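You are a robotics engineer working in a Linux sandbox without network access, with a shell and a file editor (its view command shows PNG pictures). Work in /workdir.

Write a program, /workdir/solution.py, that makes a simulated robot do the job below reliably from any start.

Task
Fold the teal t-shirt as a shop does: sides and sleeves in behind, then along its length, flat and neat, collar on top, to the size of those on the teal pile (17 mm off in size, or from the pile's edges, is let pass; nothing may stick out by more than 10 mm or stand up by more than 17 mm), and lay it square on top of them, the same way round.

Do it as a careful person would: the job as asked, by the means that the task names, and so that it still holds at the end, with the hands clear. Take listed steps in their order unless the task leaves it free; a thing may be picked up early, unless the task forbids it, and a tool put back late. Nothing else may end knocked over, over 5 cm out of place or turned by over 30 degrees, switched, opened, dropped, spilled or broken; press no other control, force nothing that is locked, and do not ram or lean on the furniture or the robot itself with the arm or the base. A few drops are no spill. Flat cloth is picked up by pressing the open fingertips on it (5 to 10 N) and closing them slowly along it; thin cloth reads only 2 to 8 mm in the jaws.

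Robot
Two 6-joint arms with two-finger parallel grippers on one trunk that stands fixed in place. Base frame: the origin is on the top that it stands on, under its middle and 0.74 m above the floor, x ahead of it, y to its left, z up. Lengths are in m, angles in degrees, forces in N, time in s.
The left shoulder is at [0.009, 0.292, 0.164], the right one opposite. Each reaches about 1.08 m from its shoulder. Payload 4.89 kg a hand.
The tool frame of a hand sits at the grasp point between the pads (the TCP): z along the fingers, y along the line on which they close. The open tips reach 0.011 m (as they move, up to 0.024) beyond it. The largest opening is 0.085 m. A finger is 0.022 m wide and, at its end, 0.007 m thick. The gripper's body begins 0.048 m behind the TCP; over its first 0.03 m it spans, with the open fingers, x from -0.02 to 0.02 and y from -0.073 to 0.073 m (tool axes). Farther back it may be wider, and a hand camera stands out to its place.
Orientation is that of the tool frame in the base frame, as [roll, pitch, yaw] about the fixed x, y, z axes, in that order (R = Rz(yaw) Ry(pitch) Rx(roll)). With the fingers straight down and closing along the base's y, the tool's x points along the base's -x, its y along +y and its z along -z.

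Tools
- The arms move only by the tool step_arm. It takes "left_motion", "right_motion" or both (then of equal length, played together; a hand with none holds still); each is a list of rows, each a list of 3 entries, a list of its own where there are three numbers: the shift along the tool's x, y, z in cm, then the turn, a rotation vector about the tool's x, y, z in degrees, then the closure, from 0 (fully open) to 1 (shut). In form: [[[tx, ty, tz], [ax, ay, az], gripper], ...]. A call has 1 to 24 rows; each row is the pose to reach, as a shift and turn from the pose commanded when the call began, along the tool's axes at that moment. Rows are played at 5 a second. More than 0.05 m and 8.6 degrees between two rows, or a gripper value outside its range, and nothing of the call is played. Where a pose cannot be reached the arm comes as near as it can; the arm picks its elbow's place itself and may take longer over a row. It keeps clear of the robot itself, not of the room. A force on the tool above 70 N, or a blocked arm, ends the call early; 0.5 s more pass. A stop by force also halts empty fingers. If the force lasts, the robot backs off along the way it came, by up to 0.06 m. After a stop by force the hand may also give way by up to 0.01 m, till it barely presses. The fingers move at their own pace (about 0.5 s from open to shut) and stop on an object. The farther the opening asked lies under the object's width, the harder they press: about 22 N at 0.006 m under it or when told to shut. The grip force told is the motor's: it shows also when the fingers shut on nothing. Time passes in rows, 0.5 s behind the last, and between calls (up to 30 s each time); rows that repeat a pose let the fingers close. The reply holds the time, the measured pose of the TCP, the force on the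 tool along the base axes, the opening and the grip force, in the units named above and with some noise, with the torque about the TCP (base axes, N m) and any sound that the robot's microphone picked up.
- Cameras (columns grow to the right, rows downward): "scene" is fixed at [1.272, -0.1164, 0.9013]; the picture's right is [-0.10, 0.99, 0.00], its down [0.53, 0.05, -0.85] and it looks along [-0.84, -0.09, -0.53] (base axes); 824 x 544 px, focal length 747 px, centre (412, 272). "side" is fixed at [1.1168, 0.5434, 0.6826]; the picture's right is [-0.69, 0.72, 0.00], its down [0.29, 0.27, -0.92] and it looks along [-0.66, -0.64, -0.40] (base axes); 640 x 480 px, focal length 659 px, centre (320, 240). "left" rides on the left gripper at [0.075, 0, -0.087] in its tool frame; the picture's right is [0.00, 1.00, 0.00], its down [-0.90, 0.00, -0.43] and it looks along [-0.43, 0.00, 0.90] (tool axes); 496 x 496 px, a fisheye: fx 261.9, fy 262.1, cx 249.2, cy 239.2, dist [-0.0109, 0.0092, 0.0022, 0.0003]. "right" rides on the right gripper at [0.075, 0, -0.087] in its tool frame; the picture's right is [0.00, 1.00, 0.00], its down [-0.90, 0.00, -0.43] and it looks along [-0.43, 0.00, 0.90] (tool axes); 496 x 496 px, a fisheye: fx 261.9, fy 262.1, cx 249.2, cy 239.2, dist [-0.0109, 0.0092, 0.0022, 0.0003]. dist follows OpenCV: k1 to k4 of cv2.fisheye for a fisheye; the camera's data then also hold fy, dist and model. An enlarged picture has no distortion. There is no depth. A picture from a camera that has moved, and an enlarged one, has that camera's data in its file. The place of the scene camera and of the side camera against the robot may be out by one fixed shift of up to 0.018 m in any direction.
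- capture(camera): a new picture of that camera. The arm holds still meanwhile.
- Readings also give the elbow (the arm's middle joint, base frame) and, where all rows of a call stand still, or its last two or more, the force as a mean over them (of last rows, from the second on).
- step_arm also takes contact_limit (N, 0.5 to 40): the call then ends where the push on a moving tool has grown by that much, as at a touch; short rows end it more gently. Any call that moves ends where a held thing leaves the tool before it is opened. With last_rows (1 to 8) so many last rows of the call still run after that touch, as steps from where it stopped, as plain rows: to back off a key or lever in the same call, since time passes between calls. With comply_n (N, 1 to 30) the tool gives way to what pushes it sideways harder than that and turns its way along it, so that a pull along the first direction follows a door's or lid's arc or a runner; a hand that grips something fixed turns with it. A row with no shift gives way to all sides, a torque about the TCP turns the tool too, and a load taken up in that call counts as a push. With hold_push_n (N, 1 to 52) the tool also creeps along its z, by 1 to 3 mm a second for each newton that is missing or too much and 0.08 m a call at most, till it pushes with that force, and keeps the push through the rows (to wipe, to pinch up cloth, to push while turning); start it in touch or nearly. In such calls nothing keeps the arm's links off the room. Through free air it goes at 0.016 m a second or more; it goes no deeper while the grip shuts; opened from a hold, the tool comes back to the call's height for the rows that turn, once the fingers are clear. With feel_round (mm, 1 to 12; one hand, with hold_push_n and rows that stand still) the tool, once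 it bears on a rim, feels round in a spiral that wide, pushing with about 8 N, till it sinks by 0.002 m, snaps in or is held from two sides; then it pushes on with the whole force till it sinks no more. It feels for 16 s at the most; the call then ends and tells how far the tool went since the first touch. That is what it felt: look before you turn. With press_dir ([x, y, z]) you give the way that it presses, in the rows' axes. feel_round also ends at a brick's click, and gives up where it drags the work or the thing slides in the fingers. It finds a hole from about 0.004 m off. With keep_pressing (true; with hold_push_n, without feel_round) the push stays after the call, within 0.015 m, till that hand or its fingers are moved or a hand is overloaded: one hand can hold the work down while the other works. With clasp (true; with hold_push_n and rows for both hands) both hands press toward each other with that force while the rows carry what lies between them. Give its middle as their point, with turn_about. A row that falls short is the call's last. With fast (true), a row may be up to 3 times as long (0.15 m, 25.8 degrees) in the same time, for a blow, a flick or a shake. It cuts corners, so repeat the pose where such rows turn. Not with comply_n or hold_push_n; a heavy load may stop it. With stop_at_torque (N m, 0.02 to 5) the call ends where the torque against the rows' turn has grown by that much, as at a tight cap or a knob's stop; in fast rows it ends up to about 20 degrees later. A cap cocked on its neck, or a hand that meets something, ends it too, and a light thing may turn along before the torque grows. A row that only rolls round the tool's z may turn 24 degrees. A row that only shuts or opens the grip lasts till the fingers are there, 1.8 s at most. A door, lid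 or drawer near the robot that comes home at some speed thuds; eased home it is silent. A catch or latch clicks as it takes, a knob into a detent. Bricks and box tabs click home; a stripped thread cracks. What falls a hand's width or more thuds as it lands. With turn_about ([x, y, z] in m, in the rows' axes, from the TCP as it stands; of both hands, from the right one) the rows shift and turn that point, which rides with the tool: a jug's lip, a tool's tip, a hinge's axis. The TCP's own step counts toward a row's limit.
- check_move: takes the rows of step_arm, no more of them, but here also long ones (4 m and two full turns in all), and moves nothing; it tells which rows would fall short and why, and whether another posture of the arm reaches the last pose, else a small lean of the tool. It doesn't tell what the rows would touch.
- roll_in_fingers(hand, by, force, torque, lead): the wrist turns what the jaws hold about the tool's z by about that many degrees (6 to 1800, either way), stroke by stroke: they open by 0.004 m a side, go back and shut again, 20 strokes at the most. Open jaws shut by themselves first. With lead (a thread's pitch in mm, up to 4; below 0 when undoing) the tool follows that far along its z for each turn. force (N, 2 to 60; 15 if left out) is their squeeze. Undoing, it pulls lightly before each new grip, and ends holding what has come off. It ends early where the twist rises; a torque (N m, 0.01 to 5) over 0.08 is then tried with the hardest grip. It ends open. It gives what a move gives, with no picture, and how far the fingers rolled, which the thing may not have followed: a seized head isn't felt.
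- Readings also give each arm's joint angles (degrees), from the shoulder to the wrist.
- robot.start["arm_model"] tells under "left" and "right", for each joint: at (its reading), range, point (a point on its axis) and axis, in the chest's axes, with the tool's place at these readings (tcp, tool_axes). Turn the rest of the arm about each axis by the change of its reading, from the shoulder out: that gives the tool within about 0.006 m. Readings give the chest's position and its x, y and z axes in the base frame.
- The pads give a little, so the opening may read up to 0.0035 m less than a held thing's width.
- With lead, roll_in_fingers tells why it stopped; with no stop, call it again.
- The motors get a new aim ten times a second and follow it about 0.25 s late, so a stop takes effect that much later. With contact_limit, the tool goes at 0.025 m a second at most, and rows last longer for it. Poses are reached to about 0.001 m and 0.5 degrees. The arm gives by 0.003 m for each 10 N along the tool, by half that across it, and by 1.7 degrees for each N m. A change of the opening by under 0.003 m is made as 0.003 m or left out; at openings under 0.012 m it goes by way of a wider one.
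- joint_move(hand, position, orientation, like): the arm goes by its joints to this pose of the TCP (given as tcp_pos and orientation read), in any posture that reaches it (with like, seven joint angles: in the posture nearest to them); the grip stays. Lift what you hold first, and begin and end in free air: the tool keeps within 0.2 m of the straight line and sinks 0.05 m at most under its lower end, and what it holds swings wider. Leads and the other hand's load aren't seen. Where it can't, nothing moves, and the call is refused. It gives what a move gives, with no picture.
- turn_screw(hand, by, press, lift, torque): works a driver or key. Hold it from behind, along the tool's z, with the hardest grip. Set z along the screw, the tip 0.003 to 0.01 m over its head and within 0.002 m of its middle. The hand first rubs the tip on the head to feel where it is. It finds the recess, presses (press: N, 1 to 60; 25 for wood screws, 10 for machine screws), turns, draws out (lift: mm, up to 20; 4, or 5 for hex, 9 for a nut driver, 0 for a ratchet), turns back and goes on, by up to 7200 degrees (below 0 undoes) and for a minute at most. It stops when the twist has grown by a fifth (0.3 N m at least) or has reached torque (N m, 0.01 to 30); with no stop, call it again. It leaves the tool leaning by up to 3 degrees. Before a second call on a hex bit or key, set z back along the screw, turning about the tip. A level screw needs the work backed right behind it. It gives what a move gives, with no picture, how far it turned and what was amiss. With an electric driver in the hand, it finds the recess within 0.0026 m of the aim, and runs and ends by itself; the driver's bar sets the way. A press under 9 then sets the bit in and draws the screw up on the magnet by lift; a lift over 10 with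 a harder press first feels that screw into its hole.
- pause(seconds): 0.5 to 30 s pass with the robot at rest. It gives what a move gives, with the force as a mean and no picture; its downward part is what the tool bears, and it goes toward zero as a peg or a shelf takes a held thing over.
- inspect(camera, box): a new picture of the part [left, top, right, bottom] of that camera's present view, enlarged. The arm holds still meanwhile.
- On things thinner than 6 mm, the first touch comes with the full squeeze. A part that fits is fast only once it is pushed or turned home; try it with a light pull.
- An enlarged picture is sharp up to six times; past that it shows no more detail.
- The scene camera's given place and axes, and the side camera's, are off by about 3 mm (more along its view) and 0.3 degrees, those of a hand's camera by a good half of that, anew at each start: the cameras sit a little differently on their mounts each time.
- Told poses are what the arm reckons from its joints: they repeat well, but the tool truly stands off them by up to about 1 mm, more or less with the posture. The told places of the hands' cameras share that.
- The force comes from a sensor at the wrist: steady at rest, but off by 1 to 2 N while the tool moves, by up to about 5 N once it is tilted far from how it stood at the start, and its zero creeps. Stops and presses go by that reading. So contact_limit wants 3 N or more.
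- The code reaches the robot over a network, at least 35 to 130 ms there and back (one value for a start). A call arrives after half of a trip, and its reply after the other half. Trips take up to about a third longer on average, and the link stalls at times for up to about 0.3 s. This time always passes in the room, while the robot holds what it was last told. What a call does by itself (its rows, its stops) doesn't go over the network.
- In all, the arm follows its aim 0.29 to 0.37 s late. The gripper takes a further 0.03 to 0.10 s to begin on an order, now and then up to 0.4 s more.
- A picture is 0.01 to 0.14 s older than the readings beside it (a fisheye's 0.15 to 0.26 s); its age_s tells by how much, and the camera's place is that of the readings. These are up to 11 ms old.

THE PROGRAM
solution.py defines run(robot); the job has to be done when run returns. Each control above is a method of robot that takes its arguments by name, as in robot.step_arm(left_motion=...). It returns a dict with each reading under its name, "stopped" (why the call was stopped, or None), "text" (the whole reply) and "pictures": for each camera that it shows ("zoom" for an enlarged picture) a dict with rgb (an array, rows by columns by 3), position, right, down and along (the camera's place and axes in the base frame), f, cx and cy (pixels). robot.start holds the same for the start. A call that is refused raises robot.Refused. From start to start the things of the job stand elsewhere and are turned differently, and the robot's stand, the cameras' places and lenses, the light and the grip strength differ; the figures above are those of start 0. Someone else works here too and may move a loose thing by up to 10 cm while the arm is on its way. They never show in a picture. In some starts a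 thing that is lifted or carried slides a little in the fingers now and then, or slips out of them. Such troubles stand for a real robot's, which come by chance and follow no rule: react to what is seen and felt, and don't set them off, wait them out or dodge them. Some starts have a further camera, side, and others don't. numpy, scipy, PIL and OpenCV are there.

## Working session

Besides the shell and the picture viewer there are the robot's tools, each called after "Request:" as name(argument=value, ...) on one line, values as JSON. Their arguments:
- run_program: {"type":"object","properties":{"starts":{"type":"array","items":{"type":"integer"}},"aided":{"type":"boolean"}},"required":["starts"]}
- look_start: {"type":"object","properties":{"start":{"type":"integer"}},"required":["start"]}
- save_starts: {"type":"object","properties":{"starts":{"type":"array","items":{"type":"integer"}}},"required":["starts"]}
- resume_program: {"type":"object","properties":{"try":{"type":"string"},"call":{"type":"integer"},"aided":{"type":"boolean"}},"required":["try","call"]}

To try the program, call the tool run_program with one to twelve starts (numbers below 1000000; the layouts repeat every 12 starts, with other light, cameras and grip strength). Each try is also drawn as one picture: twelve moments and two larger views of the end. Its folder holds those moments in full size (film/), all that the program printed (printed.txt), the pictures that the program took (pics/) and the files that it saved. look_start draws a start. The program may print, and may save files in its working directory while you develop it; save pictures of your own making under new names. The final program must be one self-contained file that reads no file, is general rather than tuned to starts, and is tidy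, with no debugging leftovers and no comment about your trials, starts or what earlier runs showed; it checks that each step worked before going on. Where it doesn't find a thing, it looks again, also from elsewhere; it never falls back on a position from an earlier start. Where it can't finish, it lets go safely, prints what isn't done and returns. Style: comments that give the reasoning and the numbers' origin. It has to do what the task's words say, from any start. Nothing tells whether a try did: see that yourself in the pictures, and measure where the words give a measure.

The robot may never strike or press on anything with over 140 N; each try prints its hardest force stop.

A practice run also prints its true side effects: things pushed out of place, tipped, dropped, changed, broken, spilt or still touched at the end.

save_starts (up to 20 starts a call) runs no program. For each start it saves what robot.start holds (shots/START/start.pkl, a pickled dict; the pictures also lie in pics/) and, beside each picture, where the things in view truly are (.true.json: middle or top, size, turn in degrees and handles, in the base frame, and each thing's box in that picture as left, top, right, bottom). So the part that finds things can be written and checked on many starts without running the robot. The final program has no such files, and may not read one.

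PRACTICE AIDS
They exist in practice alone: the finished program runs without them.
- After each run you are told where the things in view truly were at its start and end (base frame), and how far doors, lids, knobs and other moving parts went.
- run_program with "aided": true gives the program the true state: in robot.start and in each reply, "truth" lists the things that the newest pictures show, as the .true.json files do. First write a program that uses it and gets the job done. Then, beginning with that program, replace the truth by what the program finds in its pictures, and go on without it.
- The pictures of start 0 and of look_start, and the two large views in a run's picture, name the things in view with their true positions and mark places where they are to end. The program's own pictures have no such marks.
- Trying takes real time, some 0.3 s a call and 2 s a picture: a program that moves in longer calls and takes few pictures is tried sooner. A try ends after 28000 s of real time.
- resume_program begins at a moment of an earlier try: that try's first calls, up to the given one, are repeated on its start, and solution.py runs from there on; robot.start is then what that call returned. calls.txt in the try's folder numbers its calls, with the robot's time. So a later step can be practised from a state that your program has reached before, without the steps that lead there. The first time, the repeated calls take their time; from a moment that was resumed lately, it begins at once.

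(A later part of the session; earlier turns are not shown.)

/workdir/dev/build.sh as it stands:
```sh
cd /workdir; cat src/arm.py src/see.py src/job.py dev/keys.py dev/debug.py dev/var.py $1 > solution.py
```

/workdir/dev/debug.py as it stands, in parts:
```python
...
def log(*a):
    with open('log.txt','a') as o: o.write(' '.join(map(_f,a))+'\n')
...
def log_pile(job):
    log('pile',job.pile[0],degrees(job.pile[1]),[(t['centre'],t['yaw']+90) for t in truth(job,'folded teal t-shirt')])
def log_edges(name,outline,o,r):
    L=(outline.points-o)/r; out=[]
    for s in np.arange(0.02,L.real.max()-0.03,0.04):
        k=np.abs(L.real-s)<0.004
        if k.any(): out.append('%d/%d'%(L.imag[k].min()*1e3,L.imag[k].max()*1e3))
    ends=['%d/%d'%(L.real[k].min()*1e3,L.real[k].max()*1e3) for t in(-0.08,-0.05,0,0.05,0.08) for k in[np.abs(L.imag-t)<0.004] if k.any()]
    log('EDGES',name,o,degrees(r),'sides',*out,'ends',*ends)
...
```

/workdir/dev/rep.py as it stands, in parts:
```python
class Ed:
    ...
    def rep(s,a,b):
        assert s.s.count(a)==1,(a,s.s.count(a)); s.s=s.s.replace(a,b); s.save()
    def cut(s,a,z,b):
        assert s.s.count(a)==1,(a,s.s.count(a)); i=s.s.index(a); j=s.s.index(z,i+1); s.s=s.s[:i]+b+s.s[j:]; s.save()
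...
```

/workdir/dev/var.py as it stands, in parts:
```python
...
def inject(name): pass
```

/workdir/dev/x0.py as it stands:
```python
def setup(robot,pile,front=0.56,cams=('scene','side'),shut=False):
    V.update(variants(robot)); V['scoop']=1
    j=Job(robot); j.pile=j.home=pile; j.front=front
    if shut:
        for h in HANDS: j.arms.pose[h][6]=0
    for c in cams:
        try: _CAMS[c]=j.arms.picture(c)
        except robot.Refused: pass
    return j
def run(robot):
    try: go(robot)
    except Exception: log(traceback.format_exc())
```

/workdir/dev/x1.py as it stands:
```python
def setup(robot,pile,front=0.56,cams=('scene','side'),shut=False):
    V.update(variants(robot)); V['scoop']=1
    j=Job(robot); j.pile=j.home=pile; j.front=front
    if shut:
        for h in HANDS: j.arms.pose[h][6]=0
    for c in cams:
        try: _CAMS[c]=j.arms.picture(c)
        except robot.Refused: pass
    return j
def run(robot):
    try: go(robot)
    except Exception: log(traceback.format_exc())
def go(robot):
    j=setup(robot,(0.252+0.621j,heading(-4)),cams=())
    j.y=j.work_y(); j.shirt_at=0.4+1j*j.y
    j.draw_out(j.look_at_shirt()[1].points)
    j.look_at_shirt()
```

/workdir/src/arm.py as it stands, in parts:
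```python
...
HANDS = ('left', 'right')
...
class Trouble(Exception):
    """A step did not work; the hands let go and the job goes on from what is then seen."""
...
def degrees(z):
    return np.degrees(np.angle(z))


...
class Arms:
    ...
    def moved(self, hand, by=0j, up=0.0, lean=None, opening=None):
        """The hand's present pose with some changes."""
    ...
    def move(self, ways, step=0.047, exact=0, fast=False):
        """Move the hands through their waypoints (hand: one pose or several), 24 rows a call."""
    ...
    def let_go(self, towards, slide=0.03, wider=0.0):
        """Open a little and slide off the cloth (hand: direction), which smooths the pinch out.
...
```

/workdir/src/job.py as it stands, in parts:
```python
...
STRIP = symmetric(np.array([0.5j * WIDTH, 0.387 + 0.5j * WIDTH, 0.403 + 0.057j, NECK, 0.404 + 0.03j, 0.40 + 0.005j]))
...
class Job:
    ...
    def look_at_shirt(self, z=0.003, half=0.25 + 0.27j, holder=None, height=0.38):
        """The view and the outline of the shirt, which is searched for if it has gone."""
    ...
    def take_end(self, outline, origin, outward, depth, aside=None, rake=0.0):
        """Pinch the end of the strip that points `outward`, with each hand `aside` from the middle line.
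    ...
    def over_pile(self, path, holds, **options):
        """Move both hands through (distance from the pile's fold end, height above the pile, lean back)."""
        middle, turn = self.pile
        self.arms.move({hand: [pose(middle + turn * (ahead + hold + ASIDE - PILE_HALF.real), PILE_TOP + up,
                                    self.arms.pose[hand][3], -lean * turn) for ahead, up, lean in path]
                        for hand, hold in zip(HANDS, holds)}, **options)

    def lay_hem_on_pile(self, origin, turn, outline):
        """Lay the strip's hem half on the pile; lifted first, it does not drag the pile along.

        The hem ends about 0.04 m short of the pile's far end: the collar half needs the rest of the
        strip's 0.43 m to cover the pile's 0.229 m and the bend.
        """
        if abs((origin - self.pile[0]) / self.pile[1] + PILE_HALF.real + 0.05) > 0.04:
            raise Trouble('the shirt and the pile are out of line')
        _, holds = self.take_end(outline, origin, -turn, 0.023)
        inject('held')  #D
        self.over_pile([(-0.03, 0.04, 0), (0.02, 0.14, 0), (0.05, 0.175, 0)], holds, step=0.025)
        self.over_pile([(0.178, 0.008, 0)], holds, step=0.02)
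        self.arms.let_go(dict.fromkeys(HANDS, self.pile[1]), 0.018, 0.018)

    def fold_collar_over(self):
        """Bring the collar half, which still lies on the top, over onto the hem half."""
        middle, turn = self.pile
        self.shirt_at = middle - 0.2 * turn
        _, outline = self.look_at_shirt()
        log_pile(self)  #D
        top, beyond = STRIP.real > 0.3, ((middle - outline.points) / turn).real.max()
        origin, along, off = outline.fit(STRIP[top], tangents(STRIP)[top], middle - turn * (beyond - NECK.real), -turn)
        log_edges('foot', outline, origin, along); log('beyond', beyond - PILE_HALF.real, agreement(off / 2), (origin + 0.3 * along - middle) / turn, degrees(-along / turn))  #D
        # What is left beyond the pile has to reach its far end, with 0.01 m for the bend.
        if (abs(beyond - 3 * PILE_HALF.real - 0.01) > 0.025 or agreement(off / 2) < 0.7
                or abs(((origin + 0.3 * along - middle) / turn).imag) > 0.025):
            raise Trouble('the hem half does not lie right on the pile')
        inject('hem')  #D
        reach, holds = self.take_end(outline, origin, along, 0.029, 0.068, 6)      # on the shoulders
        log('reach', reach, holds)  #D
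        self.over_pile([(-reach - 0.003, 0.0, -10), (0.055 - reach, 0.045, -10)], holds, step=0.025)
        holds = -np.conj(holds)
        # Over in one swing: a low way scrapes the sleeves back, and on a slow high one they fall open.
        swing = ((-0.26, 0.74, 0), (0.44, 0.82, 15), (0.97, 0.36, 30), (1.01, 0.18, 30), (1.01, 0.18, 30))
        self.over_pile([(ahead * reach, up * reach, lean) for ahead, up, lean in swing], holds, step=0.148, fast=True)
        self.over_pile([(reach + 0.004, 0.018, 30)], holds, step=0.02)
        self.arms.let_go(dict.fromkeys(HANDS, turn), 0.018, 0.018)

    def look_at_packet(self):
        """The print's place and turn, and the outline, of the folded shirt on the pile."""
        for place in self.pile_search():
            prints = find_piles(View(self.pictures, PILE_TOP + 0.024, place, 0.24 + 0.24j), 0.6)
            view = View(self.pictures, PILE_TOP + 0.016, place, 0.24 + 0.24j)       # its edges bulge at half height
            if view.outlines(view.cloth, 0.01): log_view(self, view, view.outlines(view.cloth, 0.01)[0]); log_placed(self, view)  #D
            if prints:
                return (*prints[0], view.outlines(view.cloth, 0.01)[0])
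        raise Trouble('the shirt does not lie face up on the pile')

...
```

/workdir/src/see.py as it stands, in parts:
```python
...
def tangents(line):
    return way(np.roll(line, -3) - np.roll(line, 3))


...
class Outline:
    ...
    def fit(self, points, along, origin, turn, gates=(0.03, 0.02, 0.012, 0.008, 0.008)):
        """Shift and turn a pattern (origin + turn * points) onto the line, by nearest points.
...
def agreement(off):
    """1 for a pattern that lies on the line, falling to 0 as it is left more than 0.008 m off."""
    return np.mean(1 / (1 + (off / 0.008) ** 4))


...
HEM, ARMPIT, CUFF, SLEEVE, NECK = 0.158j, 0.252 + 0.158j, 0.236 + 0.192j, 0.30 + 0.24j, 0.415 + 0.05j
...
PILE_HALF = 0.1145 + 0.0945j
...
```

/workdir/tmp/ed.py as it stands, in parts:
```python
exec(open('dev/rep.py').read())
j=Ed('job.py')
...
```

```bash
cd /workdir; for f in runs/042_start211 runs/043_start217 runs/051_start236; do n=$(grep -n "held thing" $f/log.txt | grep TROUBLE | head -1 | cut -d: -f1); sed -n "$((n-8)),$((n))p" $f/log.txt | cut -c1-300; echo ----; done; grep -h -A3 "^reach" runs/051_start2*/log.txt runs/043*/log.txt | grep -v "^--" | cut -c1-170 | head -80
```

```text
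  step 23 t 363.2 real 1541  err 0.001 (l (0.275 -0.203 0.042) [-0.1, -0.2, 0.1] 0.0371) (r (0.413 -0.206 0.042) [-0.5, 0.2, 0.6] 0.0363) top (0.061)
  step 1 t 364.1 real 1549  err 0.001 (l (0.275 -0.203 0.028) [0.3, -0.1, 0.5] 0.0371) (r (0.413 -0.206 0.028) [-0.7, 0.1, 1.7] 0.0363) top (0.061)
  step 1 t 364.9 real 1555  err 0.002 (l (0.275 -0.204 0.027) [-0.7, 0.5, 5.0] 0.0374) (r (0.413 -0.206 0.027) [-0.9, 0.8, 5.8] 0.0363) top (0.061)
  step 5 t 366.6 real 1576  err 0.003 (l (0.275 -0.185 0.028) [0.1, -1.9, 4.8] 0.0035) (r (0.420 -0.189 0.028) [-0.4, -1.7, 6.1] 0.0035) top (0.060)
pinched ((left 0.004 4.700) (right 0.004 5.500))
reach 0.199 (0.006+0.070j -0.006-0.070j)
  step 5 t 367.8 real 1589 stopped in row 4 (left hand): the held thing left the tool; the commanded pose is now the measured one err 0.048 (l (0.298 -0.166 0.081) [-0.2, -0.6, -0.1] 0.0000) (r (0.445 -0.171 0.081) [-0.8, -0.2, 0.2] 0.0035) top (0.066)
TEXT ()
TROUBLE stopped in row 4 (left hand): the held thing left the tool; the commanded pose is now the measured one 367.8
----
TRUTH view 4 t 77.6 ((0.359 -0.115 0.168) (0.333 -0.052 0.002) (0.332 0.193 0.001) (0.366 0.052 0.001)) (0.409 0.238 0.004) top 0.188 open 0.350 rect (0.392 0.119)
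  step 9 t 80.8 real 458  err 0.000 (l (0.374 0.276 0.039) [0.8, -0.5, 0.5] 0.0304) top (0.188)
  step 1 t 81.8 real 464  err 0.001 (l (0.374 0.276 0.026) [0.8, 0.2, 2.4] 0.0304) top (0.188)
  step 1 t 82.9 real 471  err 0.003 (l (0.375 0.276 0.025) [-1.1, 0.1, 10.4] 0.0308) top (0.188)
  step 5 t 84.7 real 482  err 0.002 (l (0.370 0.261 0.026) [1.2, 1.4, 5.7] 0.0023) top (0.188)
pinched ((left 0.002 5.200))
  step 13 t 86.1 real 489 stopped in row 4 (left hand): the held thing left the tool; the commanded pose is now the measured one err 0.309 (l (0.368 0.269 0.119) [0.5, -0.6, -0.6] 0.0000) (r (0.360 -0.116 0.274) [-1.7, 0.8, -0.6] 0.0036) top (0.260)
TEXT ()
TROUBLE stopped in row 4 (left hand): the held thing left the tool; the commanded pose is now the measured one 86.1
----
span 0.500 1.300
  step 3 t 66.9 real 292  err 0.001 (l (0.361 0.330 0.424) [-0.6, -1.0, -0.3] 0.0012) (r (0.359 -0.190 0.424) [0.2, 1.5, -0.3] 0.0028) top (0.421)
span 0.520 1.700
  step 3 t 68.2 real 301  err 0.001 (l (0.361 0.340 0.424) [-0.6, -1.9, -0.1] 0.0012) (r (0.360 -0.200 0.424) [0.3, 2.4, 0.1] 0.0028) top (0.420)
span 0.540 3.500
taut 0.540 3.500
  step 9 t 69.6 real 312 stopped in row 4 (left hand): the held thing left the tool; the commanded pose is now the measured one err 0.078 (l (0.300 0.343 0.409) [-0.3, 0.5, 0.2] 0.0000) (r (0.297 -0.193 0.409) [0.5, 0.8, -1.0] 0.0028) top (0.396)
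TEXT ()
TROUBLE stopped in row 4 (left hand): the held thing left the tool; the commanded pose is now the measured one 69.6
----
reach 0.195 (0.006+0.070j -0.006-0.070j)
  step 6 t 254.4 real 1148  err 0.001 (l (0.434 0.136 0.110) [-0.5, -0.5, -0.2] 0.0032) (r (0.287 0.140 0.110) [1.3, 0.1, -0.7] 0.0035) top (0.098)
  step 5 t 256.4 real 1164  err 0.001 (l (0.446 -0.205 0.099) [-1.6, -2.2, 0.9] 0.0032) (r (0.305 -0.223 0.097) [2.8, 0.2, -0.1] 0.0035) top (0.090)
  step 1 t 257.3 real 1171  err 0.001 (l (0.446 -0.207 0.081) [-1.9, -1.5, 1.2] 0.0032) (r (0.305 -0.225 0.081) [2.8, -0.2, -0.4] 0.0041) top (0.080)
reach 0.189 (-0.002+0.070j 0.002-0.070j)
  step 5 t 307.3 real 1325  err 0.001 (l (0.434 0.134 0.110) [0.4, 0.1, 0.1] 0.0038) (r (0.289 0.124 0.111) [0.3, 0.1, -0.1] 0.0038) top (0.100)
  step 5 t 309.2 real 1348  err 0.001 (l (0.442 -0.212 0.098) [0.4, -1.8, -1.4] 0.0045) (r (0.301 -0.212 0.097) [-0.3, -1.2, 0.9] 0.0038) top (0.087)
  step 1 t 310.1 real 1355  err 0.001 (l (0.440 -0.215 0.081) [-1.0, -1.4, -1.0] 0.0045) (r (0.300 -0.213 0.081) [-0.1, -0.5, 1.2] 0.0038) top (0.080)
reach 0.192 (-0.003+0.070j 0.003-0.070j)
  step 5 t 340.0 real 1630  err 0.001 (l (0.436 0.142 0.111) [1.3, 1.5, -0.9] 0.0032) (r (0.292 0.134 0.111) [1.1, 0.7, -0.3] 0.0040) top (0.100)
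  step 5 t 342.2 real 1650  err 0.001 (l (0.437 -0.210 0.098) [-0.7, -0.8, 1.8] 0.0032) (r (0.297 -0.206 0.098) [-0.7, 0.2, 1.5] 0.0040) top (0.092)
  step 1 t 343.9 real 1665  err 0.001 (l (0.434 -0.213 0.082) [-1.3, -0.1, 2.1] 0.0032) (r (0.295 -0.208 0.081) [-0.4, 0.4, 2.6] 0.0044) top (0.092)
reach 0.190 (0.009+0.070j -0.009-0.070j)
  step 5 t 930.9 real 3380  err 0.002 (l (0.433 0.129 0.112) [2.1, -0.2, -1.7] 0.0040) (r (0.287 0.143 0.110) [0.9, -0.3, -0.3] 0.0036) top (0.107)
  step 5 t 932.8 real 3392  err 0.001 (l (0.437 -0.196 0.098) [-0.1, -1.7, 0.8] 0.0040) (r (0.295 -0.218 0.097) [-0.9, 0.4, 1.3] 0.0036) top (0.093)
  step 1 t 933.7 real 3397  err 0.002 (l (0.434 -0.199 0.082) [-1.1, -1.5, 1.7] 0.0040) (r (0.293 -0.219 0.082) [-0.8, 0.6, 1.3] 0.0036) top (0.087)
reach 0.196 (0.003+0.070j -0.003-0.070j)
  step 5 t 316.4 real 1356  err 0.001 (l (0.425 0.139 0.111) [-2.1, 0.5, -0.2] 0.0036) (r (0.279 0.133 0.111) [1.2, 0.6, 0.1] 0.0040) top (0.100)
  step 5 t 318.4 real 1381  err 0.001 (l (0.446 -0.209 0.098) [-0.1, -0.4, -0.4] 0.0036) (r (0.304 -0.225 0.098) [1.4, 1.6, -0.9] 0.0040) top (0.089)
  step 1 t 319.3 real 1392  err 0.001 (l (0.445 -0.213 0.081) [0.6, -1.0, 1.3] 0.0036) (r (0.303 -0.226 0.081) [1.8, 1.3, -0.6] 0.0040) top (0.083)
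reach 0.195 (-0.001+0.070j 0.001-0.070j)
  step 5 t 886.6 real 3001 stopped in row 4 (left hand): the held thing left the tool; the commanded pose is now the measured one err 0.048 (l (0.430 0.175 0.082) [-2.2, 
TEXT ()
TROUBLE stopped in row 4 (left hand): the held thing left the tool; the commanded pose is now the measured one 886.6
reach 0.202 (0.001+0.070j -0.001-0.070j)
  step 6 t 1231.0 real 3763 stopped in row 4 (left hand): the held thing left the tool; the commanded pose is now the measured one err 0.060 (l (0.434 0.194 0.074) [-1.9,
TEXT ()
TROUBLE stopped in row 4 (left hand): the held thing left the tool; the commanded pose is now the measured one 1231.0
reach 0.202 (0.001+0.070j -0.001-0.070j)
  step 6 t 1829.0 real 5135  err 0.001 (l (0.434 0.144 0.110) [-3.9, 1.8, 0.3] 0.0036) (r (0.288 0.144 0.111) [1.5, 1.4, -1.7] 0.0036) top (0.102)
  step 5 t 1831.0 real 5150  err 0.001 (l (0.436 -0.220 0.100) [-1.8, 0.5, -0.1] 0.0032) (r (0.296 -0.224 0.098) [1.8, 1.5, -2.5] 0.0036) top (0.090)
  step 1 t 1832.0 real 5156  err 0.001 (l (0.434 -0.223 0.081) [-1.3, 0.7, 0.1] 0.0036) (r (0.295 -0.224 0.081) [1.5, 1.4, -2.6] 0.0036) top (0.084)
reach 0.194 (0.007+0.070j -0.007-0.070j)
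  step 5 t 302.4 real 1383  err 0.001 (l (0.292 -0.131 0.110) [2.1, 0.3, 0.1] 0.0036) (r (0.436 -0.147 0.111) [-1.6, -0.1, -1.0] 0.0043) top (0.097)
  step 5 t 304.4 real 1405  err 0.001 (l (0.295 0.205 0.098) [0.4, -2.3, 0.0] 0.0036) (r (0.433 0.220 0.098) [-1.2, -0.7, 0.5] 0.0043) top (0.089)
  step 1 t 305.2 real 1415  err 0.001 (l (0.292 0.208 0.082) [-0.1, -1.2, 1.7] 0.0036) (r (0.432 0.222 0.082) [-0.9, 0.2, 0.7] 0.0043) top (0.088)
reach 0.199 (-0.002+0.070j 0.002-0.070j)
  step 6 t 457.1 real 1904  err 0.001 (l (0.434 0.143 0.110) [-0.2, -0.3, -0.9] 0.0046) (r (0.288 0.135 0.110) [2.1, 0.7, -0.5] 0.0030) top (0.101)
  step 5 t 459.4 real 1925  err 0.001 (l (0.435 -0.223 0.099) [-1.7, -0.7, 0.2] 0.0046) (r (0.294 -0.219 0.098) [1.4, -1.3, -1.3] 0.0030) top (0.091)
  step 2 t 460.5 real 1935  err 0.001 (l (0.432 -0.225 0.081) [-1.2, -0.3, 0.6] 0.0046) (r (0.292 -0.220 0.082) [1.3, -1.1, -0.1] 0.0030) top (0.082)
reach 0.192 (0.001+0.070j -0.001-0.070j)
  step 5 t 306.2 real 1249  err 0.001 (l (0.423 0.127 0.111) [-1.4, 0.6, -0.3] 0.0035) (r (0.278 0.118 0.111) [0.7, 0.3, -1.0] 0.0040) top (0.100)
  step 5 t 308.4 real 1271  err 0.001 (l (0.440 -0.220 0.098) [0.3, -0.7, -0.3] 0.0035) (r (0.298 -0.228 0.097) [1.5, 0.5, 0.1] 0.0040) top (0.087)
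  step 1 t 309.4 real 1279  err 0.001 (l (0.437 -0.222 0.082) [1.3, -1.0, 0.2] 0.0035) (r (0.297 -0.229 0.082) [0.9, -0.3, 0.3] 0.0040) top (0.078)
reach 0.194 (0.002+0.070j -0.002-0.070j)
  step 6 t 928.6 real 3319  err 0.002 (l (0.298 -0.136 0.112) [0.7, -0.5, -1.0] 0.0015) (r (0.444 -0.132 0.111) [-0.5, 0.1, -0.2] 0.0031) top (0.101)
  step 5 t 930.7 real 3336  err 0.002 (l (0.284 0.209 0.098) [0.1, 0.6, 0.2] 0.0015) (r (0.422 0.223 0.099) [2.6, 0.3, 0.1] 0.0031) top (0.096)
  step 2 t 931.8 real 3345  err 0.002 (l (0.281 0.210 0.081) [0.5, 0.8, 0.1] 0.0015) (r (0.419 0.225 0.082) [2.5, -0.1, 0.6] 0.0031) top (0.092)
reach 0.191 (0.006+0.070j -0.006-0.070j)
  step 5 t 318.3 real 1335  err 0.001 (l (0.419 0.135 0.111) [-0.8, -0.2, 0.2] 0.0028) (r (0.274 0.135 0.111) [1.5, 0.9, 0.0] 0.0028) top (0.099)
  step 5 t 320.2 real 1359  err 0.001 (l (0.440 -0.198 0.098) [-0.9, 0.1, 0.2] 0.0028) (r (0.299 -0.219 0.098) [-0.4, 0.3, 1.3] 0.0028) top (0.089)
  step 1 t 321.2 real 1369  err 0.001 (l (0.438 -0.201 0.081) [-0.9, -0.4, 0.1] 0.0028) (r (0.298 -0.221 0.082) [0.3, 0.4, 1.7] 0.0028) top (0.078)
reach 0.195 (-0.002+0.070j 0.002-0.070j)
  step 5 t 212.8 real 818  err 0.000 (l (0.285 -0.137 0.111) [0.1, 0.2, -0.3] 0.0023) (r (0.431 -0.139 0.110) [-1.5, -0.6, -0.4] 0.0029) top (0.096)
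  step 5 t 214.8 real 841  err 0.001 (l (0.296 0.217 0.098) [0.7, 0.7, 0.3] 0.0023) (r (0.437 0.211 0.098) [1.4, -0.4, 2.3] 0.0029) top (0.087)
  step 2 t 215.9 real 851  err 0.001 (l (0.294 0.218 0.082) [0.9, 0.9, 1.0] 0.0023) (r (0.435 0.213 0.081) [1.2, -0.6, 2.7] 0.0029) top (0.088)
reach 0.197 (0.006+0.070j -0.006-0.070j)
  step 6 t 330.7 real 1455  err 0.001 (l (0.427 0.139 0.111) [-0.7, -0.6, -0.4] 0.0021) (r (0.279 0.144 0.111) [2.0, 0.0, -0.1] 0.0021) top (0.097)
  step 5 t 332.7 real 1473  err 0.002 (l (0.443 -0.206 0.098) [-2.1, -0.4, 1.0] 0.0021) (r (0.300 -0.222 0.099) [-0.6, 1.7, 0.6] 0.0021) top (0.093)
  step 1 t 333.9 real 1484  err 0.001 (l (0.440 -0.208 0.082) [-2.3, -0.8, 1.5] 0.0021) (r (0.299 -0.225 0.081) [-0.5, 0.4, 1.1] 0.0021) top (0.087)
reach 0.198 (0.002+0.070j -0.002-0.070j)
  step 5 t 401.6 real 1686  err 0.001 (l (0.437 0.141 0.111) [-0.7, 0.0, 0.0] 0.0019) (r (0.292 0.142 0.111) [0.1, 0.2, -0.2] 0.0037) top (0.108)
  step 5 t 403.6 real 1700  err 0.001 (l (0.439 -0.215 0.099) [0.5, 0.3, -1.8] 0.0019) (r (0.298 -0.219 0.098) [-0.7, -0.3, 0.8] 0.0037) top (0.096)
  step 1 t 404.5 real 1705  err 0.002 (l (0.435 -0.217 0.082) [1.0, 0.5, -1.2] 0.0019) (r (0.296 -0.220 0.082) [-1.3, -0.7, 0.9] 0.0037) top (0.086)
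reach 0.194 (0.007+0.070j -0.007-0.070j)
  step 5 t 798.5 real 3002  err 0.002 (l (0.420 0.133 0.110) [-1.0, 0.6, 0.2] 0.0025) (r (0.277 0.136 0.110) [0.9, 0.2, -1.2] 0.0040) top (0.097)
  step 5 t 800.5 real 3016  err 0.001 (l (0.442 -0.202 0.098) [-0.9, 0.3, 0.8] 0.0025) (r (0.304 -0.226 0.097) [0.4, -1.9, 1.5] 0.0040) top (0.087)
  step 1 t 801.6 real 3022  err 0.002 (l (0.441 -0.205 0.082) [-1.3, 0.1, 2.0] 0.0025) (r (0.303 -0.228 0.082) [0.0, -2.2, 1.5] 0.0040) top (0.076)
reach 0.195 (0.002+0.070j -0.002-0.070j)
  step 5 t 274.2 real 1111  err 0.001 (l (0.429 0.137 0.111) [-0.8, 0.7, 0.2] 0.0056) (r (0.285 0.131 0.111) [1.4, 0.5, -1.3] 0.0032) top (0.098)
  step 5 t 276.2 real 1144  err 0.001 (l (0.449 -0.213 0.098) [-0.8, -0.3, -0.1] 0.0051) (r (0.308 -0.225 0.098) [0.6, -0.2, 1.0] 0.0032) top (0.089)
  step 1 t 277.2 real 1167  err 0.001 (l (0.447 -0.215 0.081) [-0.5, 0.3, -0.8] 0.0051) (r (0.307 -0.226 0.081) [1.4, -0.5, 1.5] 0.0032) top (0.079)
reach 0.193 (0.000+0.070j -0.000-0.070j)
  step 5 t 239.5 real 923  err 0.001 (l (0.423 0.142 0.110) [-0.4, 0.6, -0.9] 0.0024) (r (0.280 0.130 0.111) [0.5, 0.8, -0.8] 0.0041) top (0.097)
  step 5 t 241.7 real 944  err 0.001 (l (0.447 -0.205 0.098) [-1.9, -2.4, 0.4] 0.0024) (r (0.306 -0.216 0.097) [0.4, -0.2, -0.9] 0.0041) top (0.087)
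  step 1 t 242.7 real 953  err 0.001 (l (0.447 -0.208 0.081) [-2.1, -2.9, 1.0] 0.0024) (r (0.306 -0.217 0.081) [0.5, 0.1, -0.5] 0.0044) top (0.079)
reach 0.191 (0.004+0.070j -0.004-0.070j)
  step 5 t 311.3 real 1375  err 0.002 (l (0.431 0.133 0.111) [0.4, 1.3, 0.0] 0.0016) (r (0.286 0.135 0.110) [-0.3, 0.8, -1.0] 0.0037) top (0.097)
  step 5 t 313.4 real 1400  err 0.001 (l (0.440 -0.206 0.098) [-0.2, -0.2, 0.6] 0.0016) (r (0.299 -0.218 0.096) [1.1, 0.8, 1.2] 0.0037) top (0.091)
  step 1 t 314.3 real 1412  err 0.002 (l (0.437 -0.208 0.082) [-0.9, -0.7, 0.6] 0.0016) (r (0.297 -0.219 0.081) [0.2, 0.0, 1.8] 0.0039) top (0.090)
```

```bash
cd /workdir; grep -h -B1 "^reach" runs/051_start2*/log.txt runs/04[1-3]*/log.txt | grep -v "^--" | paste - - | cut -c1-170 | head -80; ls runs/051_start231 | head -100 | tr '\n' ' '
```

```text
pinched ((left 0.004 5.700) (right 0.004 7.700))	reach 0.195 (0.006+0.070j -0.006-0.070j)
pinched ((left 0.005 6.400) (right 0.005 4.100))	reach 0.189 (-0.002+0.070j 0.002-0.070j)
pinched ((left 0.007 4.900) (right 0.004 8.300))	reach 0.192 (-0.003+0.070j 0.003-0.070j)
pinched ((left 0.004 7.200) (right 0.004 5.600))	reach 0.190 (0.009+0.070j -0.009-0.070j)
pinched ((left 0.004 4.900) (right 0.004 5.100))	reach 0.196 (0.003+0.070j -0.003-0.070j)
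pinched ((left 0.006 6.300) (right 0.004 4.700))	reach 0.195 (-0.001+0.070j 0.001-0.070j)
pinched ((left 0.005 8.400) (right 0.005 7.600))	reach 0.202 (0.001+0.070j -0.001-0.070j)
pinched ((left 0.004 5.800) (right 0.004 7.100))	reach 0.202 (0.001+0.070j -0.001-0.070j)
pinched ((left 0.004 8.100) (right 0.005 6.400))	reach 0.194 (0.007+0.070j -0.007-0.070j)
pinched ((left 0.005 8.200) (right 0.004 6.400))	reach 0.199 (-0.002+0.070j 0.002-0.070j)
pinched ((left 0.004 3.500) (right 0.004 3.800))	reach 0.192 (0.001+0.070j -0.001-0.070j)
pinched ((left 0.002 6.100) (right 0.003 5.400))	reach 0.194 (0.002+0.070j -0.002-0.070j)
pinched ((left 0.003 7.600) (right 0.004 6.300))	reach 0.191 (0.006+0.070j -0.006-0.070j)
pinched ((left 0.005 7.900) (right 0.005 6.500))	reach 0.195 (-0.002+0.070j 0.002-0.070j)
pinched ((left 0.002 4.900) (right 0.002 6.600))	reach 0.197 (0.006+0.070j -0.006-0.070j)
pinched ((left 0.004 8.400) (right 0.004 4.200))	reach 0.198 (0.002+0.070j -0.002-0.070j)
pinched ((left 0.003 4.900) (right 0.004 8.100))	reach 0.192 (0.003+0.070j -0.003-0.070j)
pinched ((left 0.004 5.100) (right 0.004 7.200))	reach 0.188 (0.006+0.070j -0.006-0.070j)
pinched ((left 0.004 5.400) (right 0.003 8.400))	reach 0.196 (0.005+0.070j -0.005-0.070j)
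pinched ((left 0.003 8.400) (right 0.004 4.100))	reach 0.195 (0.001+0.070j -0.001-0.070j)
pinched ((left 0.004 7.400) (right 0.003 6.300))	reach 0.198 (0.004+0.070j -0.004-0.070j)
pinched ((left 0.003 7.700) (right 0.002 4.900))	reach 0.200 (0.000+0.070j -0.000-0.070j)
pinched ((left 0.003 6.000) (right 0.003 6.300))	reach 0.196 (0.005+0.070j -0.005-0.070j)
pinched ((left 0.004 8.400) (right 0.004 6.000))	reach 0.193 (0.005+0.070j -0.005-0.070j)
pinched ((left 0.004 8.500) (right 0.004 6.000))	reach 0.195 (0.004+0.070j -0.004-0.070j)
pinched ((left 0.005 8.900) (right 0.004 5.100))	reach 0.200 (0.005+0.070j -0.005-0.070j)
pinched ((left 0.004 8.000) (right 0.002 8.100))	reach 0.200 (0.011+0.070j -0.011-0.070j)
pinched ((left 0.005 9.000) (right 0.004 5.200))	reach 0.198 (0.005+0.070j -0.005-0.070j)
pinched ((left 0.005 5.100) (right 0.003 8.200))	reach 0.196 (0.007+0.070j -0.007-0.070j)
pinched ((left 0.002 8.400) (right 0.005 3.900))	reach 0.197 (-0.004+0.070j 0.004-0.070j)
pinched ((left 0.004 4.700) (right 0.004 5.500))	reach 0.199 (0.006+0.070j -0.006-0.070j)
pinched ((left 0.002 5.800) (right 0.003 7.200))	reach 0.196 (0.006+0.070j -0.006-0.070j)
pinched ((left 0.004 4.600) (right 0.004 6.300))	reach 0.189 (-0.001+0.070j 0.001-0.070j)
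pinched ((left 0.005 6.500) (right 0.004 8.700))	reach 0.197 (0.008+0.070j -0.008-0.070j)
pinched ((left 0.004 8.300) (right 0.004 5.100))	reach 0.195 (0.011+0.070j -0.011-0.070j)
pinched ((left 0.003 6.000) (right 0.004 5.900))	reach 0.194 (0.007+0.070j -0.007-0.070j)
pinched ((left 0.006 6.100) (right 0.007 6.300))	reach 0.195 (0.002+0.070j -0.002-0.070j)
pinched ((left 0.003 6.000) (right 0.004 6.900))	reach 0.193 (0.000+0.070j -0.000-0.070j)
pinched ((left 0.002 5.200) (right 0.004 6.300))	reach 0.191 (0.004+0.070j -0.004-0.070j)
pinched ((right 0.006 6.400))	reach 0.184 (0.007+0.070j -0.007-0.070j)
pinched ((left 0.003 7.800) (right 0.003 7.200))	reach 0.194 (-0.004+0.070j 0.004-0.070j)
pinched ((left 0.004 8.600) (right 0.004 4.000))	reach 0.190 (-0.002+0.070j 0.002-0.070j)
pinched ((left 0.004 6.500) (right 0.003 5.800))	reach 0.196 (0.010+0.070j -0.010-0.070j)
pinched ((left 0.004 8.800) (right 0.004 7.000))	reach 0.196 (0.000+0.070j -0.000-0.070j)
pinched ((left 0.004 7.400) (right 0.004 5.500))	reach 0.197 (-0.001+0.070j 0.001-0.070j)
pinched ((left 0.004 3.400) (right 0.003 7.200))	reach 0.180 (-0.006+0.070j 0.006-0.070j)
pinched ((left 0.004 5.000))	reach 0.186 (0.005+0.070j -0.005-0.070j)
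pinched ((left 0.004 7.900))	reach 0.192 (0.007+0.070j -0.007-0.070j)
pinched ((left 0.003 5.600) (right 0.004 6.400))	reach 0.200 (-0.000+0.070j 0.000-0.070j)
calls.txt film film.png h16.jpg h80.jpg h82.jpg log.txt pics printed.txt s15.jpg s16.jpg s18.jpg s19.jpg s39.jpg s40.jpg s54.jpg s55.jpg s79.jpg s80.jpg s81.jpg s82.jpg s84.jpg s85.jpg solution.py v01.jpg v02.jpg v03.jpg v04.jpg v05.jpg v06.jpg v07.jpg v08.jpg v09.jpg v10.jpg v11.jpg v12.jpg v13.jpg v14.jpg v17.jpg v20.jpg v21.jpg v22.jpg v23.jpg v24.jpg v25.jpg v26.jpg v27.jpg v28.jpg v29.jpg v30.jpg v31.jpg v32.jpg v33.jpg v34.jpg v35.jpg v36.jpg v37.jpg v38.jpg v41.jpg v42.jpg v43.jpg v44.jpg v45.jpg v46.jpg v47.jpg v48.jpg v49.jpg v50.jpg v51.jpg v52.jpg v53.jpg v56.jpg v57.jpg v58.jpg v59.jpg v60.jpg v61.jpg v62.jpg v63.jpg v64.jpg v65.jpg v66.jpg v67.jpg v68.jpg v69.jpg v70.jpg v71.jpg v72.jpg v73.jpg v74.jpg v75.jpg v76.jpg v77.jpg v78.jpg v83.jpg 
```

```bash
cd /workdir; cat > dev/over.py <<'E'
import glob,re,numpy as np
R=[]
for f in sorted(glob.glob('runs/04[0-3]*/log.txt')+glob.glob('runs/05*/log.txt')):
    reach=bey=L=None;H=None
    for l in open(f):
        n=[float(x) for x in re.findall(r'[-+]?\d+\.\d+',l)]
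        if l.startswith('strip '): L=n[0]
        if l.startswith('beyond'): bey=n[0]
        if l.startswith('reach'): reach=n[0]
        if l.startswith('HEIGHT'): H=n[0]
        if l.startswith('packet') and reach and 'over' in l and L:
            R.append([L,bey,reach,n[3],n[5],n[4],n[6],H or np.nan]); print(f[5:18],R[-1]); reach=None
R=np.array(R); np.set_printoptions(precision=4,suppress=True,linewidth=150)
print('L beyond reach collar fold s1 s2 H'); print(np.nanmean(R,0)); print(np.nanstd(R,0)); ok=~np.isnan(R).any(1); print(np.corrcoef(R[ok].T))
E
python3 dev/over.py; cat dev/g.py | head -40; cat dev/x.sh; cat dev/var.py; grep -n "def inject" -A25 dev/*.py | head -50; grep -n "" runs/042_start211/calls.txt | sed -n 1,3p; grep -n "36[3-7]\." runs/042_start211/calls.txt | head -20; grep -n " 35[0-9]\." runs/042_start211/calls.txt | head
```

```text
042_start202/ [0.744, 0.234, 0.188, -0.009, 0.004, 0.005, 0.001, 0.074]
042_start203/ [0.766, 0.241, 0.196, 0.0, 0.001, 0.008, -0.004, 0.072]
042_start204/ [0.772, 0.236, 0.195, 0.008, -0.006, -0.005, 0.004, 0.077]
042_start204/ [0.766, 0.242, 0.198, 0.011, -0.006, -0.005, 0.007, 0.075]
042_start206/ [0.703, 0.24, 0.2, 0.017, -0.005, -0.002, 0.007, 0.073]
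042_start206/ [0.749, 0.237, 0.196, 0.002, 0.002, 0.011, -0.003, 0.071]
042_start207/ [0.773, 0.236, 0.193, 0.009, -0.003, 0.014, 0.008, 0.075]
042_start207/ [0.723, 0.239, 0.195, 0.011, -0.003, 0.005, 0.003, 0.073]
042_start208/ [0.768, 0.24, 0.2, 0.007, -0.0, 0.003, -0.003, 0.07]
042_start208/ [0.705, 0.242, 0.2, 0.002, 0.001, 0.015, 0.001, 0.073]
042_start209/ [0.729, 0.239, 0.198, 0.008, -0.0, 0.008, 0.002, 0.07]
042_start210/ [0.788, 0.24, 0.196, 0.003, 0.002, 0.004, 0.003, 0.077]
042_start210/ [0.732, 0.237, 0.197, 0.011, -0.004, 0.006, 0.001, 0.071]
042_start211/ [0.741, 0.237, 0.196, 0.015, -0.004, 0.005, -0.004, 0.075]
042_start212/ [0.723, 0.231, 0.189, 0.015, -0.005, 0.003, 0.001, 0.069]
042_start213/ [0.652, 0.242, 0.197, 0.013, -0.001, -0.002, -0.001, 0.072]
042_start213/ [0.756, 0.236, 0.195, 0.004, 0.002, -0.001, 0.001, 0.073]
043_start205/ [0.737, 0.236, 0.194, 0.003, -0.004, 0.002, -0.006, 0.068]
043_start214/ [0.78, 0.237, 0.195, 0.006, -0.001, 0.002, -0.005, 0.076]
043_start215/ [0.821, 0.237, 0.193, -0.005, 0.003, 0.006, -0.003, 0.071]
043_start216/ [0.715, 0.233, 0.191, -0.01, 0.006, 0.001, -0.008, 0.069]
043_start217/ [0.77, 0.243, 0.184, -0.007, 0.003, 0.007, -0.003, 0.071]
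043_start218/ [0.802, 0.241, 0.194, 0.008, -0.004, 0.0, 0.005, 0.074]
043_start219/ [0.718, 0.23, 0.19, 0.0, -0.004, 0.003, -0.012, 0.074]
043_start220/ [0.767, 0.242, 0.196, 0.014, -0.003, 0.001, -0.003, 0.074]
043_start220/ [0.784, 0.234, 0.196, -0.002, 0.001, 0.005, -0.002, 0.073]
043_start221/ [0.789, 0.238, 0.197, -0.0, -0.0, 0.007, -0.006, 0.071]
043_start222/ [0.816, 0.229, 0.186, -0.001, 0.0, 0.007, -0.002, 0.069]
043_start223/ [0.734, 0.237, 0.192, 0.003, -0.004, 0.002, -0.006, 0.072]
043_start224/ [0.74, 0.24, 0.2, 0.005, -0.002, -0.002, -0.001, 0.069]
051_start228/ [0.444, 0.24, 0.195, 0.009, 0.001, -0.006, 0.005, 0.077]
051_start229/ [0.442, 0.229, 0.189, 0.001, -0.002, -0.003, -0.002, 0.072]
051_start230/ [0.436, 0.232, 0.192, 0.006, -0.003, -0.006, 0.012, 0.075]
051_start230/ [0.439, 0.233, 0.19, -0.007, 0.003, -0.008, 0.009, 0.078]
051_start231/ [0.442, 0.24, 0.196, 0.015, -0.004, 0.003, 0.005, 0.075]
051_start231/ [0.443, 0.241, 0.202, 0.018, -0.004, 0.008, -0.006, 0.077]
051_start232/ [0.439, 0.239, 0.194, 0.007, -0.002, -0.002, 0.001, 0.073]
051_start233/ [0.434, 0.237, 0.199, 0.008, -0.006, -0.002, 0.004, 0.072]
051_start234/ [0.44, 0.234, 0.192, -0.003, 0.0, 0.006, -0.005, 0.072]
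051_start235/ [0.438, 0.236, 0.194, 0.005, 0.002, -0.005, -0.001, 0.072]
051_start236/ [0.44, 0.238, 0.191, -0.007, 0.007, 0.001, 0.006, 0.074]
051_start237/ [0.435, 0.235, 0.195, 0.003, -0.001, -0.003, 0.01, 0.072]
051_start238/ [0.443, 0.237, 0.197, 0.002, -0.004, 0.005, 0.003, 0.074]
051_start239/ [0.438, 0.238, 0.198, -0.006, 0.003, 0.0, -0.004, 0.073]
L beyond reach collar fold s1 s2 H
[ 0.6526  0.2372  0.1946  0.0044 -0.001   0.0023  0.0002  0.0729]
[0.1486 0.0036 0.0038 0.0072 0.0033 0.0052 0.0052 0.0024]
[[ 1.      0.1364 -0.0384  0.0181 -0.0333  0.4253 -0.3115 -0.2776]
 [ 0.1364  1.      0.5792  0.3485 -0.0451  0.1283  0.0921  0.1627]
 [-0.0384  0.5792  1.      0.5257 -0.3087  0.046   0.0685  0.1215]
 [ 0.0181  0.3485  0.5257  1.     -0.757  -0.0808  0.2299  0.1937]
 [-0.0333 -0.0451 -0.3087 -0.757   1.      0.1271 -0.1432 -0.1095]
 [ 0.4253  0.1283  0.046  -0.0808  0.1271  1.     -0.3603 -0.2434]
 [-0.3115  0.0921  0.0685  0.2299 -0.1432 -0.3603  1.      0.3938]
 [-0.2776  0.1627  0.1215  0.1937 -0.1095 -0.2434  0.3938  1.    ]]
def go(robot):
    j=setup(robot,(0.252+0.621j,heading(-4)),cams=())
    j.y=j.work_y(); j.shirt_at=0.4+1j*j.y
    j.draw_out(j.look_at_shirt()[1].points)
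    j.look_at_shirt()
cd /workdir; cat dev/x0.py dev/g.py > dev/x1.py; sh dev/build.sh dev/x1.py; python3 -c "import solution"
def variants(robot):
    return dict(until=1500)
def inject(name): pass
dev/var.py:3:def inject(name): pass
1:1 2.5 s step_arm
2:2 2.6 s capture
3:3 2.6 s capture
205:205 363.2 s step_arm
206:206 364.1 s step_arm
207:207 364.9 s step_arm
208:208 366.6 s step_arm
209:209 367.8 s step_arm
210:210 367.8 s inspect
211:211 367.9 s inspect
200:200 350.7 s step_arm
201:201 356.2 s step_arm
202:202 357.4 s step_arm
203:203 357.5 s capture
204:204 357.5 s inspect
```

```bash
cd /workdir; cp -r src old/src_051; python3 - <<'E'
exec(open('dev/rep.py').read()); j=Ed('job.py')
j.rep("self.over_pile([(0.178, 0.008, 0)], holds, step=0.02)","self.over_pile([(0.182, 0.008, 0)], holds, step=0.02)")
j.cut("    def fold_collar_over(self):","    def look_at_packet(self):",'''    def lift_shoulders(self, depth):
        """Pinch the shoulders, which still lie on the top, and lift them; returns what `take_end` does.

        If one slips out, the other is laid back where it was taken, and None is returned.
        """
        middle, turn = self.pile
        self.shirt_at = middle - 0.2 * turn
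        _, outline = self.look_at_shirt()
        log_pile(self)  #D
        top, beyond = STRIP.real > 0.3, ((middle - outline.points) / turn).real.max()
        origin, along, off = outline.fit(STRIP[top], tangents(STRIP)[top], middle - turn * (beyond - NECK.real), -turn)
        log_edges('foot', outline, origin, along); log('beyond', beyond - PILE_HALF.real, agreement(off / 2), (origin + 0.3 * along - middle) / turn, degrees(-along / turn))  #D
        # What is left beyond the pile has to reach its far end, with 0.005 m for the bend.
        if (abs(beyond - 3 * PILE_HALF.real - 0.005) > 0.025 or agreement(off / 2) < 0.7
                or abs(((origin + 0.3 * along - middle) / turn).imag) > 0.025):
            raise Trouble('the hem half does not lie right on the pile')
        inject('hem')  #D
        reach, holds = self.take_end(outline, origin, along, depth, 0.068, 6)
        log('reach', reach, holds)  #D
        taken = {hand: self.arms.moved(hand, up=0.008) for hand in HANDS}
        with suppress(Trouble):
            self.over_pile([(-reach - 0.003, 0.0, -10), (0.055 - reach, 0.045, -10)], holds, step=0.025)
            if all(map(self.arms.holds, HANDS)):
                return reach, holds
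        log('SLIP at the shoulders')  #D
        self.arms.move(taken, step=0.02)
        self.arms.let_go(dict.fromkeys(HANDS, along), 0.018, 0.018)
        return None

    def fold_collar_over(self):
        """Bring the collar half over onto the hem half."""
        lifted = self.lift_shoulders(0.029) or self.lift_shoulders(0.034)
        if not lifted:
            raise Trouble('a shoulder slips out of the fingers')
        # The neck stands 0.03 m beyond the grips, and must not pass the pile's end.
        reach, holds = min(lifted[0], 2 * PILE_HALF.real - 0.035), -np.conj(lifted[1])
        # Over in one swing: a low way scrapes the sleeves back, and on a slow high one they fall open.
        swing = ((-0.26, 0.74, 0), (0.44, 0.82, 15), (0.97, 0.36, 30), (1.01, 0.18, 30), (1.01, 0.18, 30))
        self.over_pile([(ahead * reach, up * reach, lean) for ahead, up, lean in swing], holds, step=0.148, fast=True)
        self.over_pile([(reach + 0.004, 0.018, 30)], holds, step=0.02)
        self.arms.let_go(dict.fromkeys(HANDS, self.pile[1]), 0.018, 0.018)

''')
E
cat dev/rep.py; grep -n "def lift_shoulders" -B3 -A3 src/job.py; grep -n "def look_at_packet" -B3 -A2 src/job.py; cat dev/x0.py; grep -n "^pile\|^bearings" runs/042_start211/log.txt | head -8; grep -n PILE_HALF src/see.py | head -3
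```

```text
class Ed:
    def __init__(s,f): s.f='/workdir/src/'+f; s.s=open(s.f).read()
    def rep(s,a,b):
        assert s.s.count(a)==1,(a,s.s.count(a)); s.s=s.s.replace(a,b); s.save()
    def cut(s,a,z,b):
        assert s.s.count(a)==1,(a,s.s.count(a)); i=s.s.index(a); j=s.s.index(z,i+1); s.s=s.s[:i]+b+s.s[j:]; s.save()
    def save(s): open(s.f,'w').write(s.s)
563-        self.over_pile([(0.182, 0.008, 0)], holds, step=0.02)
564-        self.arms.let_go(dict.fromkeys(HANDS, self.pile[1]), 0.018, 0.018)
565-
566:    def lift_shoulders(self, depth):
567-        """Pinch the shoulders, which still lie on the top, and lift them; returns what `take_end` does.
568-
569-        If one slips out, the other is laid back where it was taken, and None is returned.
605-        self.over_pile([(reach + 0.004, 0.018, 30)], holds, step=0.02)
606-        self.arms.let_go(dict.fromkeys(HANDS, self.pile[1]), 0.018, 0.018)
607-
608:    def look_at_packet(self):
609-        """The print's place and turn, and the outline, of the folded shirt on the pile."""
610-        for place in self.pile_search():
def setup(robot,pile,front=0.56,cams=('scene','side'),shut=False):
    V.update(variants(robot)); V['scoop']=1
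    j=Job(robot); j.pile=j.home=pile; j.front=front
    if shut:
        for h in HANDS: j.arms.pose[h][6]=0
    for c in cams:
        try: _CAMS[c]=j.arms.picture(c)
        except robot.Refused: pass
    return j
def run(robot):
    try: go(robot)
    except Exception: log(traceback.format_exc())
3:bearings (0.260+0.650j 0.993+0.117j) 0.560 0.306+0.298j -0.000
207:pile 0.260+0.656j 6.518 (((0.264 0.654 0.031) 6.000) ((0.276 0.663 0.010) 3.000))
219:pile 0.261+0.658j 6.488 (((0.264 0.654 0.031) 6.000) ((0.276 0.663 0.010) 3.000))
232:pile 0.351+0.131j 93.9 (((0.356 0.131 0.031) 94.0) ((0.350 0.143 0.010) 91.0))
250:pile 0.351+0.131j 93.9 (((0.356 0.131 0.031) 93.0))
279:pile 0.261+0.655j 1.846 (((0.264 0.654 0.031) 1.000) ((0.274 0.658 0.010) -1.000))
290:pile 0.262+0.656j 6.172 (((0.264 0.656 0.031) 6.000) ((0.276 0.664 0.010) 3.000))
544:pile 0.261+0.659j 6.252 (((0.264 0.656 0.031) 6.000) ((0.276 0.664 0.010) 3.000))
218:PILE_HALF = 0.1145 + 0.0945j
219:PILE_BOX = np.array([PILE_HALF, -np.conj(PILE_HALF), -PILE_HALF, np.conj(PILE_HALF)])
```

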